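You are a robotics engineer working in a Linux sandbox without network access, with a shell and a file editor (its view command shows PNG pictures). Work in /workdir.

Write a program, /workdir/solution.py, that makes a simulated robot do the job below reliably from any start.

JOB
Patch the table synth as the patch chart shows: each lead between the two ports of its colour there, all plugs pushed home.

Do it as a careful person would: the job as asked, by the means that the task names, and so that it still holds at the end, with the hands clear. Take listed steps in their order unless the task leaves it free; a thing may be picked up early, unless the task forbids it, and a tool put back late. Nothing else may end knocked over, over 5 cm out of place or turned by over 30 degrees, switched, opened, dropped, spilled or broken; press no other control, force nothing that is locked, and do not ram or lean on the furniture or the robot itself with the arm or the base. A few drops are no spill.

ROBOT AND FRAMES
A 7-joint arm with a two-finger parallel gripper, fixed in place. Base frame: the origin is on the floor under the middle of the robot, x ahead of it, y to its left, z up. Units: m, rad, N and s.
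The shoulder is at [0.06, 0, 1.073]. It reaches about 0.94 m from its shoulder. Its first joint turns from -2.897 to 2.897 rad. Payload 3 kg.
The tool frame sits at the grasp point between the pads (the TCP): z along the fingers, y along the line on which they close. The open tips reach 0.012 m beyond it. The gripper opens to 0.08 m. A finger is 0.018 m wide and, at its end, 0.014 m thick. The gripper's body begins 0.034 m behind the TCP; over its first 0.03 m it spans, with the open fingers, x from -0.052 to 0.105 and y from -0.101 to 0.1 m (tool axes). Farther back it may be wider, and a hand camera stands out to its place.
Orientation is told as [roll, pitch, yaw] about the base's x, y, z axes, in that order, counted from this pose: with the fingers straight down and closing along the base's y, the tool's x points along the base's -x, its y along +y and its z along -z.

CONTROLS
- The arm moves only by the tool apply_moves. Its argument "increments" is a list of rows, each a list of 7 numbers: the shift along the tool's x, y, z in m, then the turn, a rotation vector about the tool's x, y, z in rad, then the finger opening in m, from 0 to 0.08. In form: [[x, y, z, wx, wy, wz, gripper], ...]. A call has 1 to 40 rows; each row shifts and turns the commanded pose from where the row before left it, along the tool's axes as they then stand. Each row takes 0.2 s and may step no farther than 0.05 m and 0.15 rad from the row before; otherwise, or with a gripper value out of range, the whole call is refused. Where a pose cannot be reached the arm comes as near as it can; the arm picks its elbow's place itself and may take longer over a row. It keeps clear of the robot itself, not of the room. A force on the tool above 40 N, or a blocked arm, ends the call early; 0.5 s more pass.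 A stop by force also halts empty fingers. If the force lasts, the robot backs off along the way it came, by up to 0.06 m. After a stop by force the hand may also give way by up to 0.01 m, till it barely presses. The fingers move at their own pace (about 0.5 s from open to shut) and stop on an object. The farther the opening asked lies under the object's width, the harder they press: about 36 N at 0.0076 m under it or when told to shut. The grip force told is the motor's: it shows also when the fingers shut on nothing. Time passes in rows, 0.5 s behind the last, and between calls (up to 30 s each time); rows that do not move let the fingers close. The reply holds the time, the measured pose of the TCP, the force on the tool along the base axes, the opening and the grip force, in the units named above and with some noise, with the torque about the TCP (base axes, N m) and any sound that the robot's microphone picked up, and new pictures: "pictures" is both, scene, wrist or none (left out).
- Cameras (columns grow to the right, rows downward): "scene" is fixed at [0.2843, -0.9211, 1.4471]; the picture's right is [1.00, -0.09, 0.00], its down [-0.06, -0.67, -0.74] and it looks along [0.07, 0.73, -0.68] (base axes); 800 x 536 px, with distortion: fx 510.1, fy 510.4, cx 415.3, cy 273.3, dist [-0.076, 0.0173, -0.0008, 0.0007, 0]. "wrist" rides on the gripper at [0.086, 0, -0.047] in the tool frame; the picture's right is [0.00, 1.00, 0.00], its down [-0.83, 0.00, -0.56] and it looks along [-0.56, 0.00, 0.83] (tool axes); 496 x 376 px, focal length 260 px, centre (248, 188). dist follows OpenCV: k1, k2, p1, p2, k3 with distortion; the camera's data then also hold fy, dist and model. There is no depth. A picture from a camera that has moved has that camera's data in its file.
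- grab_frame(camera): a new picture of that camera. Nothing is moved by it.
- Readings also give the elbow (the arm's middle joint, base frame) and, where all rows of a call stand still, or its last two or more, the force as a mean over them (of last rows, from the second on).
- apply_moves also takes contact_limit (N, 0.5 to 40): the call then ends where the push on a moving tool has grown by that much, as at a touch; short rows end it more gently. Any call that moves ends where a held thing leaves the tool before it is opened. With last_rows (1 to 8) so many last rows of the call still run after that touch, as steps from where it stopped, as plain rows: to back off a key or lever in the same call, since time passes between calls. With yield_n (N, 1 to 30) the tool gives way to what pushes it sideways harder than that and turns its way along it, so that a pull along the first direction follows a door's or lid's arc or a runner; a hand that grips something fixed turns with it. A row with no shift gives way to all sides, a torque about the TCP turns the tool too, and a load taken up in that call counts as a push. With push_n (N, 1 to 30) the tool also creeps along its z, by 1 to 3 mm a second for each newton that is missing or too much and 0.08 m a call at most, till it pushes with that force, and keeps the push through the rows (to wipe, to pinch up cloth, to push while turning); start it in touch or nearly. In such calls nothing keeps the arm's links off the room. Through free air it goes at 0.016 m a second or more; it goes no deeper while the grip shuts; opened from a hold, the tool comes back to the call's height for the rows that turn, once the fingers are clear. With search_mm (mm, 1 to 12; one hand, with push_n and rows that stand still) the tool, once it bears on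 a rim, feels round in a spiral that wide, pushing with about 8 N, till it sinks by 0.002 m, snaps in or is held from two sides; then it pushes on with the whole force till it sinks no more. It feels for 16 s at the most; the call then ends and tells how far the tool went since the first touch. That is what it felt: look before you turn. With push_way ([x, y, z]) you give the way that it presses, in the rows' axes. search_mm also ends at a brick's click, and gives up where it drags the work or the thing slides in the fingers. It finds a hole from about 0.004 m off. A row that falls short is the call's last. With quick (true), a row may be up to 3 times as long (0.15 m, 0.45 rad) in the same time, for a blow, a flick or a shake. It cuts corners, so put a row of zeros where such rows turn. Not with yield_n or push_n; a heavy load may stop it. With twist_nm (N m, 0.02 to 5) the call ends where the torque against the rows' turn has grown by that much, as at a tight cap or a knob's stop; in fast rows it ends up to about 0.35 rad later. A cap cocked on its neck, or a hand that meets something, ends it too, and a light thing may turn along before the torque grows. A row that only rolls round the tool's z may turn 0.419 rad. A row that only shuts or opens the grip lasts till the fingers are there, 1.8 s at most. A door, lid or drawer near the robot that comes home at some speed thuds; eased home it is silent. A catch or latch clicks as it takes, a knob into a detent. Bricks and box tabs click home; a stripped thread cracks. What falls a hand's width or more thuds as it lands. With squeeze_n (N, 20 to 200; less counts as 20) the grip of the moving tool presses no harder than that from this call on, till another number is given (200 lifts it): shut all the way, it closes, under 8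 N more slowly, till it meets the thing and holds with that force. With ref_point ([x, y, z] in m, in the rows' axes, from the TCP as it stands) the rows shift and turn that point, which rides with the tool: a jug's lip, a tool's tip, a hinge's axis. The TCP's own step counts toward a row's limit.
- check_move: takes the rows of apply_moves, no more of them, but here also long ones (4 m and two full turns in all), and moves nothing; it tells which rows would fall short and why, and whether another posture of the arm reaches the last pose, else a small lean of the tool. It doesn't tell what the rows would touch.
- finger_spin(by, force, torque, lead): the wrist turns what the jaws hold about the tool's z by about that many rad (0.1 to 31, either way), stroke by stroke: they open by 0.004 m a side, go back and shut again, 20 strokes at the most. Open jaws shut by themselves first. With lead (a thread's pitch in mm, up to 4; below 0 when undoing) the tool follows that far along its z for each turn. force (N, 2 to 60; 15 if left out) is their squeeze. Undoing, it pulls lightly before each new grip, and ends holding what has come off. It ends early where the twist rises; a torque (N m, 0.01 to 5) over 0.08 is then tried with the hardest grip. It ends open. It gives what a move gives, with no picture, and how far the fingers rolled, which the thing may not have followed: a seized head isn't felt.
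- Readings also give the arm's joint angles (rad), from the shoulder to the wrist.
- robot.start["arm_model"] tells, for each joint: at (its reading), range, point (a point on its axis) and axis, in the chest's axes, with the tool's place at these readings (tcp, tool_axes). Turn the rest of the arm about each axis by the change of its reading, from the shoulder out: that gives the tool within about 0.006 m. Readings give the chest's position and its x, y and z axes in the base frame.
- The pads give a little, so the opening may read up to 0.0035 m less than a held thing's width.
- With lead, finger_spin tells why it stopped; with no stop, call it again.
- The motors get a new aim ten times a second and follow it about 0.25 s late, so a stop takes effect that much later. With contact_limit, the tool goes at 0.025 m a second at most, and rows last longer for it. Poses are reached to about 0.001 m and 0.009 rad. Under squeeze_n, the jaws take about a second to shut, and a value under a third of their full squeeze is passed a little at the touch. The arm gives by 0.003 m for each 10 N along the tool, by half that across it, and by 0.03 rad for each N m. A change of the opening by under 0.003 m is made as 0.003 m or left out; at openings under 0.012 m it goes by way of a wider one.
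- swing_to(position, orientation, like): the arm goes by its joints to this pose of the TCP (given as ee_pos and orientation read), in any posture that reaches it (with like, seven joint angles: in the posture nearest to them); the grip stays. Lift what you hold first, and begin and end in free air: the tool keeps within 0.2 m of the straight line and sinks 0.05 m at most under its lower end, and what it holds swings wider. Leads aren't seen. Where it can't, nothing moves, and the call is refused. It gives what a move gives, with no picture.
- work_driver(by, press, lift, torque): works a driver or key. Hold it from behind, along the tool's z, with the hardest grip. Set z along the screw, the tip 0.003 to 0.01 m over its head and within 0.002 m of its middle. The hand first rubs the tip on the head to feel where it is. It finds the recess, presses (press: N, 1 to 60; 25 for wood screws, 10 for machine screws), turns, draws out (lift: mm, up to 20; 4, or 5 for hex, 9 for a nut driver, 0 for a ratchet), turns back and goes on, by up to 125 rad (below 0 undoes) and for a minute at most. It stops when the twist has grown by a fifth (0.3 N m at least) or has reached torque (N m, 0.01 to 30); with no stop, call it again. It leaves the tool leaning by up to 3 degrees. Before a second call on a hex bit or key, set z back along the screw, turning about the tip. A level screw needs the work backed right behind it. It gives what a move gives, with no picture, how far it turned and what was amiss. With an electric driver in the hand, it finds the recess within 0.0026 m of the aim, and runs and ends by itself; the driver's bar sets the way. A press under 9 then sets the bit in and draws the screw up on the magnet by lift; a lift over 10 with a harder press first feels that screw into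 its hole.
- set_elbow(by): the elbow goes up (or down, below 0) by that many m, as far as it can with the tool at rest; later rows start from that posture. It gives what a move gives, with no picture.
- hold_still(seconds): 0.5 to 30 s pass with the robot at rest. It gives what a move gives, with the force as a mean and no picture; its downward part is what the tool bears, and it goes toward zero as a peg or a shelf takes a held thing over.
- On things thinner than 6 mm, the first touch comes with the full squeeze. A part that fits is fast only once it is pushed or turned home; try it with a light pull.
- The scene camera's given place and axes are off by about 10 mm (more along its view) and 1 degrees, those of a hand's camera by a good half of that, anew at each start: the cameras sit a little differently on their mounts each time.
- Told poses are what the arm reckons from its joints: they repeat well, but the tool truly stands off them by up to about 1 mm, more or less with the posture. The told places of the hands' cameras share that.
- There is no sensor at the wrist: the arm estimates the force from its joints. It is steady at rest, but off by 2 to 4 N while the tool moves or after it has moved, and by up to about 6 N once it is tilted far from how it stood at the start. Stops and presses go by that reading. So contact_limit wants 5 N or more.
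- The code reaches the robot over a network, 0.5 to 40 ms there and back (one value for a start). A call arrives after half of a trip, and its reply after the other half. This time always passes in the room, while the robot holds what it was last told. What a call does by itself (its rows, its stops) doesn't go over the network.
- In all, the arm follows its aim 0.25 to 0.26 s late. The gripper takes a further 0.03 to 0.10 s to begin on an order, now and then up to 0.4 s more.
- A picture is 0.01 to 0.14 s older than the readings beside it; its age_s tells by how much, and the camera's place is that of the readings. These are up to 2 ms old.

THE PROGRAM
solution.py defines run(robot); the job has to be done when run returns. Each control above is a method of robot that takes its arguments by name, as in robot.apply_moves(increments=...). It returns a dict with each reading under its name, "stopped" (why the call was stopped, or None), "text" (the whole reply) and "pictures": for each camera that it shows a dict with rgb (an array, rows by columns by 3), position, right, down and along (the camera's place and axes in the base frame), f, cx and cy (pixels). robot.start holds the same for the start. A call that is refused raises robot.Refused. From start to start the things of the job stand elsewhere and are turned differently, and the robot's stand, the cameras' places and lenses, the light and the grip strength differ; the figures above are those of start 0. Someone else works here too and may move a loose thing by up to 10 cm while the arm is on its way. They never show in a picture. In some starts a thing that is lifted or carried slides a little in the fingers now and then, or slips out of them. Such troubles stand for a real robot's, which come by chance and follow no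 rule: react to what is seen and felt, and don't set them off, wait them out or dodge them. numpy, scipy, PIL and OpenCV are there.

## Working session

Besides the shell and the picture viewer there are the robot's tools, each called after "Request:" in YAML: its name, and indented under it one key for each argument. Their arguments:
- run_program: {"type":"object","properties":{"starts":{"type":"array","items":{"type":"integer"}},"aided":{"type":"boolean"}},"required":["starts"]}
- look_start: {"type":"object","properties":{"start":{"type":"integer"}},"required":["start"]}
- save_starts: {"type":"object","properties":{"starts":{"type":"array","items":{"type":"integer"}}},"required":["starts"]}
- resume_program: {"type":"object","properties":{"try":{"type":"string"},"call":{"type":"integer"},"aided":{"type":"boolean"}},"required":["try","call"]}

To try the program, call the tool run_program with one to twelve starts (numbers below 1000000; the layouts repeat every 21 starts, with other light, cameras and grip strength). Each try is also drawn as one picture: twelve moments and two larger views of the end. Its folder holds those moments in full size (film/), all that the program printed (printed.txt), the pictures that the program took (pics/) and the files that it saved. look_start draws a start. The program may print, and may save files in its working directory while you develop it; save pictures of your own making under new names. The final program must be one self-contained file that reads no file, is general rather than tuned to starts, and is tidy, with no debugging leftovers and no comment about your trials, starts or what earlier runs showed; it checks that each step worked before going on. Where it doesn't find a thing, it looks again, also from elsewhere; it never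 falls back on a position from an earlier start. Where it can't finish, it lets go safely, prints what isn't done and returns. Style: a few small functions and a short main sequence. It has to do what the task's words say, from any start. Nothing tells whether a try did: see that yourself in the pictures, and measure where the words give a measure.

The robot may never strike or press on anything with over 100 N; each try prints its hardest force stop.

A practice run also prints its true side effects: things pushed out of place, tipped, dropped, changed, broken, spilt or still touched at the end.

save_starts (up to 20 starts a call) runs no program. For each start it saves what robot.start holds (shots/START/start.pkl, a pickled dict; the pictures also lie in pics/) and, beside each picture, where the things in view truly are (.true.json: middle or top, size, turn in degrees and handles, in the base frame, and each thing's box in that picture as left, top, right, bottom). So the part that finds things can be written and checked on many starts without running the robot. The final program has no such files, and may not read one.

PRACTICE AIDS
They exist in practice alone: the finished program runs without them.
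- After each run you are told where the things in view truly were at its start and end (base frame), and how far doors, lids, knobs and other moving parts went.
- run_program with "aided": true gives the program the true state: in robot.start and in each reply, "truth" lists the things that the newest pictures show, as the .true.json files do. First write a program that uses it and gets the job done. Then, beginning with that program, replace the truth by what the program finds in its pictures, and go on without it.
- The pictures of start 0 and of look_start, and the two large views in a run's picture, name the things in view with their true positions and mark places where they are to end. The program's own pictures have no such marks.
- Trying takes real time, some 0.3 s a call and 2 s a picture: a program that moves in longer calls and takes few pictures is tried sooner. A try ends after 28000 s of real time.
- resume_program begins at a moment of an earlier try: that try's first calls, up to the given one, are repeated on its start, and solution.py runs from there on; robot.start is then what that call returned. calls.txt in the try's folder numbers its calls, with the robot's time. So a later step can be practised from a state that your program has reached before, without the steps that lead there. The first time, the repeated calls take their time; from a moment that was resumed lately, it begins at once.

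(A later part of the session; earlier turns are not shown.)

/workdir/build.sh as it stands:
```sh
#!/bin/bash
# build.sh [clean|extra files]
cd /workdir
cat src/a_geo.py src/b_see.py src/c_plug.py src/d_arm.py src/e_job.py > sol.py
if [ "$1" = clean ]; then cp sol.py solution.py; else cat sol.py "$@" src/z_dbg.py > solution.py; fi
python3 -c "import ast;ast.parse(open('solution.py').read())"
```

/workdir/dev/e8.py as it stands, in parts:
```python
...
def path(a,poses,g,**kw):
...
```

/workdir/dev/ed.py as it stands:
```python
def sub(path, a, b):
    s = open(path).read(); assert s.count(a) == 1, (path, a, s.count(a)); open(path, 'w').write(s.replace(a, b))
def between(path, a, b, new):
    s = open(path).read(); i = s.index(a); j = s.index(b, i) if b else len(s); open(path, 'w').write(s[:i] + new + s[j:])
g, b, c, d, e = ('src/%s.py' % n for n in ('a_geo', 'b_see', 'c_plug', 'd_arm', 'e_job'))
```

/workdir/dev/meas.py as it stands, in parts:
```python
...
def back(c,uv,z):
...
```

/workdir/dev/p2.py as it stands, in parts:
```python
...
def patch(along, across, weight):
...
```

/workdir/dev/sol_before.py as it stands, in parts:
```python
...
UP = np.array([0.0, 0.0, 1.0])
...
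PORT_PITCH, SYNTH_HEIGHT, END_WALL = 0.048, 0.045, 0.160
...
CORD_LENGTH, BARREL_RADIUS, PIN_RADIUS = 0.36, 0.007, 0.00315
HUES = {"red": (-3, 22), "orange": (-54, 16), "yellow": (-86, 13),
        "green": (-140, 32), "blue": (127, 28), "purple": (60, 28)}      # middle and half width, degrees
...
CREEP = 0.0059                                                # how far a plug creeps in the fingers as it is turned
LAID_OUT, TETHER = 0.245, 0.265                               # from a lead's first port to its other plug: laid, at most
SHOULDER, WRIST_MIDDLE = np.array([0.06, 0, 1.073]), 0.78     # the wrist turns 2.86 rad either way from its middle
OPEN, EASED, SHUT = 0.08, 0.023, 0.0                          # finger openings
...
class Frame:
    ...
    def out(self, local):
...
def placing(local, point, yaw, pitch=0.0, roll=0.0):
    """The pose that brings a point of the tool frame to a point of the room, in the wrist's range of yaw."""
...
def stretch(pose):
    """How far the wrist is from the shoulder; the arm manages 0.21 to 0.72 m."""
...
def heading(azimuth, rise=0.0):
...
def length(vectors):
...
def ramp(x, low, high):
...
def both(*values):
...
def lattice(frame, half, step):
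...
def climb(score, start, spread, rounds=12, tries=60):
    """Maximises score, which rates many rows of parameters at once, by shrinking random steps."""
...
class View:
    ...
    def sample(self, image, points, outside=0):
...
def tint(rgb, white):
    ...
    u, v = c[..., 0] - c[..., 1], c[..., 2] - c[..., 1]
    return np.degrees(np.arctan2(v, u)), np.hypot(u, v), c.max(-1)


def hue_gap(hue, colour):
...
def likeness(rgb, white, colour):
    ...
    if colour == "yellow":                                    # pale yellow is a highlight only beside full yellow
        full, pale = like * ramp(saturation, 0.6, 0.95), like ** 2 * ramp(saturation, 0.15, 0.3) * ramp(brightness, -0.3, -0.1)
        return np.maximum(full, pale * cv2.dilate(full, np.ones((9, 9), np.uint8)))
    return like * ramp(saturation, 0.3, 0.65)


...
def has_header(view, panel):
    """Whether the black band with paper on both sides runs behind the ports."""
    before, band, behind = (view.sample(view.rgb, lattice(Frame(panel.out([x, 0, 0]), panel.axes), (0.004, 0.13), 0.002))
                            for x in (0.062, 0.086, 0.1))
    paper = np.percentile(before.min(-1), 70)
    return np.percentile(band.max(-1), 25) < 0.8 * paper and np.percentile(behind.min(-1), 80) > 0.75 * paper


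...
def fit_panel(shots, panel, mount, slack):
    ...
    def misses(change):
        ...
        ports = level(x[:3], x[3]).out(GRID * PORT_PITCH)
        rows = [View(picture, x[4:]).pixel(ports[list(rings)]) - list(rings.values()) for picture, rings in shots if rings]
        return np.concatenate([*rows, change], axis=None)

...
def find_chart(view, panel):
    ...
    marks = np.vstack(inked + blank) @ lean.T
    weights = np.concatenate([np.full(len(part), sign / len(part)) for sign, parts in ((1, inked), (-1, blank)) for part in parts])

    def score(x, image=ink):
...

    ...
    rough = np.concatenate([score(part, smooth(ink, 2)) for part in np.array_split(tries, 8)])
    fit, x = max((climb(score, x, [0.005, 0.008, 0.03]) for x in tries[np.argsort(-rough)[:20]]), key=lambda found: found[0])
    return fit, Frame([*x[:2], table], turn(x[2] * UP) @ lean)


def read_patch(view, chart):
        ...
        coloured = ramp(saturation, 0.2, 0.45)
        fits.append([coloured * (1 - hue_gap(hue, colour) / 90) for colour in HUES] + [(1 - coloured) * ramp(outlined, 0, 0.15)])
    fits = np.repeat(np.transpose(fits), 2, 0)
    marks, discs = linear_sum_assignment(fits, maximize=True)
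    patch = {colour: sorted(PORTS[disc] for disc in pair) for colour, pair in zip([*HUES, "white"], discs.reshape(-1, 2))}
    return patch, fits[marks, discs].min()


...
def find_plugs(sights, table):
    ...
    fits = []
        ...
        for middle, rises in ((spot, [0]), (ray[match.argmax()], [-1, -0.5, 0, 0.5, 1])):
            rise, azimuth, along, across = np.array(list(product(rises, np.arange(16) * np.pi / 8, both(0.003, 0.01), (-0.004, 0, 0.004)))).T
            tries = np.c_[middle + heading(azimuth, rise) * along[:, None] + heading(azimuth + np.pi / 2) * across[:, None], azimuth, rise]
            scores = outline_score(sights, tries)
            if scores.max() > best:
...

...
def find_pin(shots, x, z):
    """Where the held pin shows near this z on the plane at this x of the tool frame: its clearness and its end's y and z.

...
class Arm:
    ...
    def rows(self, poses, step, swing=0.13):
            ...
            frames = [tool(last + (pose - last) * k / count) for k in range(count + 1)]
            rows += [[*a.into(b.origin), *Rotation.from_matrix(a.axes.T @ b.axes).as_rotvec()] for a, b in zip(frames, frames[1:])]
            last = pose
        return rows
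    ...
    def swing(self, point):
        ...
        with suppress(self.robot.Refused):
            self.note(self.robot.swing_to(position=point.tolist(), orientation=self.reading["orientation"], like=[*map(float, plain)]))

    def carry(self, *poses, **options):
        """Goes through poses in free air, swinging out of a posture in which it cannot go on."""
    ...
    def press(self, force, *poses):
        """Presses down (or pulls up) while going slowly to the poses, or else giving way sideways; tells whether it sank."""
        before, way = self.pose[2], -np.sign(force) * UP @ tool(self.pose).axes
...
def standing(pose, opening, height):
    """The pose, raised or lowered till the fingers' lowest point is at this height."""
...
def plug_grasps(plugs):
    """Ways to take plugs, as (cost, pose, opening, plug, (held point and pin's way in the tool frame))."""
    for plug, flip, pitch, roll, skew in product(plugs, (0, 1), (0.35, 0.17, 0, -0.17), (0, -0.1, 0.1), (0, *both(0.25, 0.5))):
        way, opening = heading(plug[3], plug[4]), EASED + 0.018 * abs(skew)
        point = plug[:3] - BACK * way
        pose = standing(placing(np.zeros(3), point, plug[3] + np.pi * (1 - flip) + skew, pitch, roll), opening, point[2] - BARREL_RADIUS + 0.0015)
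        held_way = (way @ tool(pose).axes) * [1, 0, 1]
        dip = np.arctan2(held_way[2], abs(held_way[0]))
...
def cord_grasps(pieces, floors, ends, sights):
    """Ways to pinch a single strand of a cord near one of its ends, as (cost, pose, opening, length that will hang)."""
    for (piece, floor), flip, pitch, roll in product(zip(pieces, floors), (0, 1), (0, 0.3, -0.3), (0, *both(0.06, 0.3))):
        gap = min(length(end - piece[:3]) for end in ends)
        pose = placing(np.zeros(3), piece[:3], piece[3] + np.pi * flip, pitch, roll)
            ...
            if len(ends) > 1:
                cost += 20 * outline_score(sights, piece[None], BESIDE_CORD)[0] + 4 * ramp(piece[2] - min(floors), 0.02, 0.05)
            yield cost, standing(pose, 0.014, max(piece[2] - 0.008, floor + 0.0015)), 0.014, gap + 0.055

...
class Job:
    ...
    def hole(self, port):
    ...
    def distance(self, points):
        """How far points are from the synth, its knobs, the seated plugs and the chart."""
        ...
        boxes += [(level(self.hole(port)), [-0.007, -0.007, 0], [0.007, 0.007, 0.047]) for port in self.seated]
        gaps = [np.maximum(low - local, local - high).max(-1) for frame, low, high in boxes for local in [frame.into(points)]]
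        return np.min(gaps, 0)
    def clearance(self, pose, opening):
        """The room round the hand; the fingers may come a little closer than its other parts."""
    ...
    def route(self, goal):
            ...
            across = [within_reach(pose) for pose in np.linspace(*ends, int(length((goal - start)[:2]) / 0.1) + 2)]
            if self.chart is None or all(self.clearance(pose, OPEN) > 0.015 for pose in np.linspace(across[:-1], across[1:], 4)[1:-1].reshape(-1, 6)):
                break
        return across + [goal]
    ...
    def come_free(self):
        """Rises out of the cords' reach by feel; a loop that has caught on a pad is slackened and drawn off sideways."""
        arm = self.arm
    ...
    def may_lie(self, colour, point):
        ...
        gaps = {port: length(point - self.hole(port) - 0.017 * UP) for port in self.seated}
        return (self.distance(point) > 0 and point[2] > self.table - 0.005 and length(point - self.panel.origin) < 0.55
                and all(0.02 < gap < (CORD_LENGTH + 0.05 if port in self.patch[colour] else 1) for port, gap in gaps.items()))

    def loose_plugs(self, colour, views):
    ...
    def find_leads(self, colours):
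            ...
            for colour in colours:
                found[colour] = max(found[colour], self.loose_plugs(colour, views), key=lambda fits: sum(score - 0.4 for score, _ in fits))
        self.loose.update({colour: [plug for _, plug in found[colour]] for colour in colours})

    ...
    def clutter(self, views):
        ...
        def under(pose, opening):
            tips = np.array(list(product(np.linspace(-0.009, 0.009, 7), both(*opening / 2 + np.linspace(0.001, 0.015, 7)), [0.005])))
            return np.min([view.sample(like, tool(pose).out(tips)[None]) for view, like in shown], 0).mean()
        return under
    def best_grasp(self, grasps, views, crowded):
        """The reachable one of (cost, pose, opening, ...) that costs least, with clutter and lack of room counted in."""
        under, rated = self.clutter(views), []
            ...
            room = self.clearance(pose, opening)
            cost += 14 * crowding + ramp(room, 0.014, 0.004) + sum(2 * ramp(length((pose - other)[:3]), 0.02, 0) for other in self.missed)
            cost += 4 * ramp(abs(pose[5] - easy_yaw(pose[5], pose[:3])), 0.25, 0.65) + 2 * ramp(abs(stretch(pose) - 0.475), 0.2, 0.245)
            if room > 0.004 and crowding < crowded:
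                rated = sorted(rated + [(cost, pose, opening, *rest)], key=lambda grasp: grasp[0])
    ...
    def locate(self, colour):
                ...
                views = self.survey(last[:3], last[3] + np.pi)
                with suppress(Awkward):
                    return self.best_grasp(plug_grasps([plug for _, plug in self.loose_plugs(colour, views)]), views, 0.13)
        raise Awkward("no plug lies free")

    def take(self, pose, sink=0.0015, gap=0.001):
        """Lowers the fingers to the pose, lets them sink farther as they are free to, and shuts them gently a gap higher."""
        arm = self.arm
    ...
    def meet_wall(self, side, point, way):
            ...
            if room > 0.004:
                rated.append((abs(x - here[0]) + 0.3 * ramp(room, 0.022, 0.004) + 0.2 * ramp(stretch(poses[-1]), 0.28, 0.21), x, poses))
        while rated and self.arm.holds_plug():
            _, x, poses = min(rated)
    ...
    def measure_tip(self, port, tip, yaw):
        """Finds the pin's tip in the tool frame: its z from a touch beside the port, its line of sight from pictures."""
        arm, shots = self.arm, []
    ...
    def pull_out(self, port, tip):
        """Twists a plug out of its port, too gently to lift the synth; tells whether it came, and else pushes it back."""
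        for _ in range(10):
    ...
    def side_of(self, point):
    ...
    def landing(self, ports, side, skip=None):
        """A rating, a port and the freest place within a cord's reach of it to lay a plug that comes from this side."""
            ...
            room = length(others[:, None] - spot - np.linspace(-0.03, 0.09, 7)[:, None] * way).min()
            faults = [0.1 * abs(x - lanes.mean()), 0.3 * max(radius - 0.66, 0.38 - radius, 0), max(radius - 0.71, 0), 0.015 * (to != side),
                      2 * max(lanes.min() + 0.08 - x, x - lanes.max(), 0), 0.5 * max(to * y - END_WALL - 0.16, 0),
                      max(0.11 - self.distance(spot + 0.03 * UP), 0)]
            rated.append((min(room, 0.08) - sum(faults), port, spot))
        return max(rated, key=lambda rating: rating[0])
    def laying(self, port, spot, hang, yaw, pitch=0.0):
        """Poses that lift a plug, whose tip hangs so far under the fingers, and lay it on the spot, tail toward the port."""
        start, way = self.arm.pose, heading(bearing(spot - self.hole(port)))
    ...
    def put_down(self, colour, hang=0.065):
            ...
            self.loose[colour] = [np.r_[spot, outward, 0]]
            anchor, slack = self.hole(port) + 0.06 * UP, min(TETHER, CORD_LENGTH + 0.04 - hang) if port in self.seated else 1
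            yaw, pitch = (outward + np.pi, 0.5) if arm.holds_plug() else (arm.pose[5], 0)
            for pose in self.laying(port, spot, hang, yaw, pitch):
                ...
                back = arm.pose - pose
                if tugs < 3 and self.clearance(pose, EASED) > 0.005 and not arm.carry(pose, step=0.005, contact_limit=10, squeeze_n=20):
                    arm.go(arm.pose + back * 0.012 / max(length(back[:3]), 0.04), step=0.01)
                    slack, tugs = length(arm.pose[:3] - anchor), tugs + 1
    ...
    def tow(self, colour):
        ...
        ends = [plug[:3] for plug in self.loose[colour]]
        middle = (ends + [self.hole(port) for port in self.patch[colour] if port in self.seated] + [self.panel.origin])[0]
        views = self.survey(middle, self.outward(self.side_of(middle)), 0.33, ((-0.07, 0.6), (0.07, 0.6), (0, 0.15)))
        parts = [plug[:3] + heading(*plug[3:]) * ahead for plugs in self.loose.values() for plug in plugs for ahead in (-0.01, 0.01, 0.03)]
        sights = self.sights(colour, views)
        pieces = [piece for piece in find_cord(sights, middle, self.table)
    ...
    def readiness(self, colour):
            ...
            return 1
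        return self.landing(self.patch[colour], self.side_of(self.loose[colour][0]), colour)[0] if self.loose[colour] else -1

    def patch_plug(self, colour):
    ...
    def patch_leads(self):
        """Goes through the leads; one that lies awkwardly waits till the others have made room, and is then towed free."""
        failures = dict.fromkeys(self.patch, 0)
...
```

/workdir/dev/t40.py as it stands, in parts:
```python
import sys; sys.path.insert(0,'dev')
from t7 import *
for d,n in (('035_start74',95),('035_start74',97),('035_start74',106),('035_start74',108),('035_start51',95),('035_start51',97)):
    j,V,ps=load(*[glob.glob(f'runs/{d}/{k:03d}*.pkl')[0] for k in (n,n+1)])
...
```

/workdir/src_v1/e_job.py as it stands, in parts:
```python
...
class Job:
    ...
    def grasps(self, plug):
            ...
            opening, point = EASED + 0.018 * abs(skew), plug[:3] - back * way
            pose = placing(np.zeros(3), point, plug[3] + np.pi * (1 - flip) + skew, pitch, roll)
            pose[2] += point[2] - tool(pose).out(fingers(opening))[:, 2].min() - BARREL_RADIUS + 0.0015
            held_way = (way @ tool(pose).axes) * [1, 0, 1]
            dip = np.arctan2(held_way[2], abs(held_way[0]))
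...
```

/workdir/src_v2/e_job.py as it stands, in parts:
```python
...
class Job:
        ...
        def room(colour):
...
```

```bash
cd /workdir && python3 - <<'EOF'
import sys; sys.path.insert(0,'dev')
from ed import *
sub(g,"# from a lead's first port to its other plug: laid, at most","# from a lead's port to its loose plug: laid, at most")
# b
sub(b,"""        full, pale = like * ramp(saturation, 0.6, 0.95), like ** 2 * ramp(saturation, 0.15, 0.3) * ramp(brightness, -0.3, -0.1)
""","""        full = like * ramp(saturation, 0.6, 0.95)
        pale = like ** 2 * ramp(saturation, 0.15, 0.3) * ramp(brightness, -0.3, -0.1)
""")
sub(b,"""    before, band, behind = (view.sample(view.rgb, lattice(Frame(panel.out([x, 0, 0]), panel.axes), (0.004, 0.13), 0.002))
                            for x in (0.062, 0.086, 0.1))
""","""    lines = [Frame(panel.out([x, 0, 0]), panel.axes) for x in (0.062, 0.086, 0.1)]
    before, band, behind = (view.sample(view.rgb, lattice(line, (0.004, 0.13), 0.002)) for line in lines)
""")
sub(b,"list(rings.values()) for picture, rings in shots if rings]","list(rings.values())\n                for picture, rings in shots if rings]")
sub(b,"sign / len(part)) for sign, parts","sign / len(part))\n                              for sign, parts")
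sub(b,"""    fit, x = max((climb(score, x, [0.005, 0.008, 0.03]) for x in tries[np.argsort(-rough)[:20]]), key=lambda found: found[0])
""","""    fits = [climb(score, x, [0.005, 0.008, 0.03]) for x in tries[np.argsort(-rough)[:20]]]
    fit, x = max(fits, key=lambda found: found[0])
""")
sub(b,"""        fits.append([coloured * (1 - hue_gap(hue, colour) / 90) for colour in HUES] + [(1 - coloured) * ramp(outlined, 0, 0.15)])
""","""        white = (1 - coloured) * ramp(outlined, 0, 0.15)
        fits.append([coloured * (1 - hue_gap(hue, colour) / 90) for colour in HUES] + [white])
""")
sub(b,"for disc in pair) for colour, pair","for disc in pair)\n             for colour, pair")
# c
sub(c,"""            rise, azimuth, along, across = np.array(list(product(rises, np.arange(16) * np.pi / 8, both(0.003, 0.01), (-0.004, 0, 0.004)))).T
            tries = np.c_[middle + heading(azimuth, rise) * along[:, None] + heading(azimuth + np.pi / 2) * across[:, None], azimuth, rise]
""","""            choices = product(rises, np.arange(16) * np.pi / 8, both(0.003, 0.01), (-0.004, 0, 0.004))
            rise, azimuth, along, across = np.array(list(choices)).T
            middles = middle + heading(azimuth, rise) * along[:, None] + heading(azimuth + np.pi / 2) * across[:, None]
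            tries = np.c_[middles, azimuth, rise]
""")
sub(c,"Where the held pin shows near this z on the plane at this x of the tool frame: its clearness and its end's y and z.","How clearly the held pin shows near this z on the plane at this x of the tool frame, and its end's y and z.")
# d
sub(d,".as_rotvec()] for a, b in zip",".as_rotvec()]\n                     for a, b in zip")
sub(d,"""self.reading["orientation"], like=""","""self.reading["orientation"],\n                                          like=""")
sub(d,"Presses down (or pulls up) while going slowly to the poses, or else giving way sideways; tells whether it sank.","Presses down (or pulls up) on a slow way to the poses, or else yielding sideways; tells whether it sank.")
sub(d,"""    for plug, flip, pitch, roll, skew in product(plugs, (0, 1), (0.35, 0.17, 0, -0.17), (0, -0.1, 0.1), (0, *both(0.25, 0.5))):
""","""    pitches, rolls, skews = (0.35, 0.17, 0, -0.17), (0, -0.1, 0.1), (0, *both(0.25, 0.5))
    for plug, flip, pitch, roll, skew in product(plugs, (0, 1), pitches, rolls, skews):
""")
sub(d,"""        pose = standing(placing(np.zeros(3), point, plug[3] + np.pi * (1 - flip) + skew, pitch, roll), opening, point[2] - BARREL_RADIUS + 0.0015)
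""","""        pose = placing(np.zeros(3), point, plug[3] + np.pi * (1 - flip) + skew, pitch, roll)
        pose = standing(pose, opening, point[2] - BARREL_RADIUS + 0.0015)
""")
sub(d,"""    for (piece, floor), flip, pitch, roll in product(zip(pieces, floors), (0, 1), (0, 0.3, -0.3), (0, *both(0.06, 0.3))):
""","""    pitches, rolls = (0, 0.3, -0.3), (0, *both(0.06, 0.3))
    for (piece, floor), flip, pitch, roll in product(zip(pieces, floors), (0, 1), pitches, rolls):
""")
sub(d,"BESIDE_CORD)[0] + 4 * ramp(","BESIDE_CORD)[0]\n                cost += 4 * ramp(")
# e
sub(e,".max(-1) for frame, low, high in boxes",".max(-1)\n                for frame, low, high in boxes")
sub(e,"""            if self.chart is None or all(self.clearance(pose, OPEN) > 0.015 for pose in np.linspace(across[:-1], across[1:], 4)[1:-1].reshape(-1, 6)):
""","""            between = np.linspace(across[:-1], across[1:], 4)[1:-1].reshape(-1, 6)
            if self.chart is None or all(self.clearance(pose, OPEN) > 0.015 for pose in between):
""")
sub(e,"""        return (self.distance(point) > 0 and point[2] > self.table - 0.005 and length(point - self.panel.origin) < 0.55
                and all(0.02 < gap < (CORD_LENGTH + 0.05 if port in self.patch[colour] else 1) for port, gap in gaps.items()))
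""","""        reach = dict.fromkeys(self.patch[colour], CORD_LENGTH + 0.05)
        return (self.distance(point) > 0 and point[2] > self.table - 0.005 and length(point - self.panel.origin) < 0.55
                and all(0.02 < gap < reach.get(port, 1) for port, gap in gaps.items()))
""")
sub(e,"self.loose_plugs(colour, views), key=lambda fits","self.loose_plugs(colour, views),\n                                    key=lambda fits")
sub(e,"""            tips = np.array(list(product(np.linspace(-0.009, 0.009, 7), both(*opening / 2 + np.linspace(0.001, 0.015, 7)), [0.005])))
""","""            across = both(*opening / 2 + np.linspace(0.001, 0.015, 7))
            tips = np.array(list(product(np.linspace(-0.009, 0.009, 7), across, [0.005])))
""")
sub(e,"ramp(room, 0.014, 0.004) + sum(2 * ramp","ramp(room, 0.014, 0.004)\n            cost += sum(2 * ramp")
sub(e,"0.25, 0.65) + 2 * ramp(abs(stretch","0.25, 0.65)\n            cost += 2 * ramp(abs(stretch")
sub(e,"The reachable one of (cost, pose, opening, ...) that costs least, with clutter and lack of room counted in.","The reachable one of (cost, pose, opening, ...) that costs least, counting clutter and lack of room.")
sub(e,"""                with suppress(Awkward):
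                    return self.best_grasp(plug_grasps([plug for _, plug in self.loose_plugs(colour, views)]), views, 0.13)
""","""                plugs = [plug for _, plug in self.loose_plugs(colour, views)]
                with suppress(Awkward):
                    return self.best_grasp(plug_grasps(plugs), views, 0.13)
""")
sub(e,"Lowers the fingers to the pose, lets them sink farther as they are free to, and shuts them gently a gap higher.","Lowers the fingers to the pose and on as far as they may sink, and shuts them gently a gap higher.")
sub(e,"Rises out of the cords' reach by feel; a loop that has caught on a pad is slackened and drawn off sideways.","Rises out of the cords' reach by feel; a loop caught on a pad is slackened and drawn off sideways.")
sub(e,"Finds the pin's tip in the tool frame: its z from a touch beside the port, its line of sight from pictures.","Finds the pin's tip in the tool frame: its z by a touch beside the port, its line of sight in pictures.")
sub(e,"""                rated.append((abs(x - here[0]) + 0.3 * ramp(room, 0.022, 0.004) + 0.2 * ramp(stretch(poses[-1]), 0.28, 0.21), x, poses))
""","""                cost = abs(x - here[0]) + 0.3 * ramp(room, 0.022, 0.004) + 0.2 * ramp(stretch(poses[-1]), 0.28, 0.21)
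                rated.append((cost, x, poses))
""")
sub(e,"Twists a plug out of its port, too gently to lift the synth; tells whether it came, and else pushes it back.","Twists a plug out, too gently to lift the synth; tells whether it came, and else pushes it back.")
sub(e,"""            faults = [0.1 * abs(x - lanes.mean()), 0.3 * max(radius - 0.66, 0.38 - radius, 0), max(radius - 0.71, 0), 0.015 * (to != side),
                      2 * max(lanes.min() + 0.08 - x, x - lanes.max(), 0), 0.5 * max(to * y - END_WALL - 0.16, 0),
                      max(0.11 - self.distance(spot + 0.03 * UP), 0)]
""","""            faults = [0.1 * abs(x - lanes.mean()), 2 * max(lanes.min() + 0.08 - x, x - lanes.max(), 0),
                      0.5 * max(to * y - END_WALL - 0.16, 0),                               # off the known table top
                      0.3 * max(radius - 0.66, 0.38 - radius, 0), max(radius - 0.71, 0),    # hard to reach
                      max(0.11 - self.distance(spot + 0.03 * UP), 0),                       # no room for the hand
                      0.015 * (to != side)]                                                 # across the synth
""")
sub(e,"Poses that lift a plug, whose tip hangs so far under the fingers, and lay it on the spot, tail toward the port.","Poses that lift a plug whose tip hangs so far under the fingers and lay it on the spot, tail to the port.")
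sub(e,"""            anchor, slack = self.hole(port) + 0.06 * UP, min(TETHER, CORD_LENGTH + 0.04 - hang) if port in self.seated else 1
""","""            anchor = self.hole(port) + 0.06 * UP
            slack = min(TETHER, CORD_LENGTH + 0.04 - hang) if port in self.seated else 1
""")
sub(e,"""                if tugs < 3 and self.clearance(pose, EASED) > 0.005 and not arm.carry(pose, step=0.005, contact_limit=10, squeeze_n=20):
""","""                safe = tugs < 3 and self.clearance(pose, EASED) > 0.005
                if safe and not arm.carry(pose, step=0.005, contact_limit=10, squeeze_n=20):
""")
sub(e,"""        middle = (ends + [self.hole(port) for port in self.patch[colour] if port in self.seated] + [self.panel.origin])[0]
""","""        holes = [self.hole(port) for port in self.patch[colour] if port in self.seated]
        middle = [*ends, *holes, self.panel.origin][0]
""")
sub(e,"* ahead for plugs in self.loose.values()","* ahead\n                 for plugs in self.loose.values()")
sub(e,"""        return self.landing(self.patch[colour], self.side_of(self.loose[colour][0]), colour)[0] if self.loose[colour] else -1
""","""        if not self.loose[colour]:
            return -1
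        return self.landing(self.patch[colour], self.side_of(self.loose[colour][0]), colour)[0]
""")
sub(e,"Goes through the leads; one that lies awkwardly waits till the others have made room, and is then towed free.","Goes through the leads; an awkward one waits till the others have made room, and is then towed free.")
EOF
./build.sh clean; awk 'length>120{print FNR": "length": "$0}' sol.py; wc -l solution.py; grep -n -i "start[0-9]\|truth\|debug\|pickle\|open(" solution.py; python3 dev/t40.py | cut -c1-200; python3 dev/t41.py runs/035_start47/066 runs/035_start79/100 runs/035_start47/138 runs/035_start47/095| grep runs; diff dev/sol_before.py sol.py | grep -c '^[<>]'; rm -rf src_v9; cp -r src src_v9
```

```text
1249 solution.py
035_start74 95 [(0.8170251409106628, array([ 0.553, -0.017,  0.736,  2.081,  0.   ])), (0.7922195902944543, array([ 0.584, -0.   ,  0.736,  2.081,  0.   ]))] [[0.549, -0.008, 0.737], [0.58, 0.009, 0.7
035_start74 97 [(0.8719351777810338, array([ 0.555, -0.018,  0.736,  2.053,  0.   ])), (0.8592062655326543, array([ 0.586, -0.002,  0.736,  2.076,  0.   ]))] [[0.549, -0.008, 0.737], [0.58, 0.009, 0.7
035_start74 106 [(0.811862822307952, array([ 0.554, -0.017,  0.736,  2.061,  0.   ])), (0.7872442216232485, array([ 0.585, -0.   ,  0.736,  2.081,  0.   ]))] [[0.549, -0.008, 0.737], [0.58, 0.009, 0.7
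035_start74 108 [(0.872612094945635, array([ 0.555, -0.018,  0.736,  2.05 ,  0.   ])), (0.8437353398322196, array([ 0.586, -0.002,  0.736,  2.078,  0.   ]))] [[0.549, -0.008, 0.737], [0.58, 0.009, 0.7
035_start51 95 [(0.7950642290381382, array([ 0.406, -0.144,  0.736,  1.209,  0.   ])), (0.7873983918769489, array([ 0.44 , -0.157,  0.736,  1.218,  0.   ]))] [[0.409, -0.134, 0.737], [0.443, -0.147, 0
035_start51 97 [(0.884585904573105, array([ 0.405, -0.146,  0.736,  1.211,  0.   ])), (0.8586939701219343, array([ 0.439, -0.158,  0.736,  1.201,  0.   ]))] [[0.409, -0.134, 0.737], [0.443, -0.147, 0.
runs/035_start47/066 [0.223 0.593 0.744 0.06  0.    3.225] [ 0.223  0.596  0.735 -3.058 -0.065] 0.7289096585229345 max z 0.7656650340864752
runs/035_start79/100 [0.696 0.085 0.746 0.    0.3   0.57 ] [ 0.696  0.085  0.734 -2.571  0.045] 0.7304484975936251 max z 0.7889660662736773
runs/035_start47/138 [0.203 0.705 0.742 0.    0.    0.95 ] [0.203 0.705 0.736 0.95  0.285] 0.7289096585229345 max z 0.7680400384124514
runs/035_start47/095 [0.021 0.627 0.742 0.    0.    2.518] [ 0.021  0.627  0.734  2.518 -0.126] 0.7289096585229345 max z 0.7379427027618046
117
```

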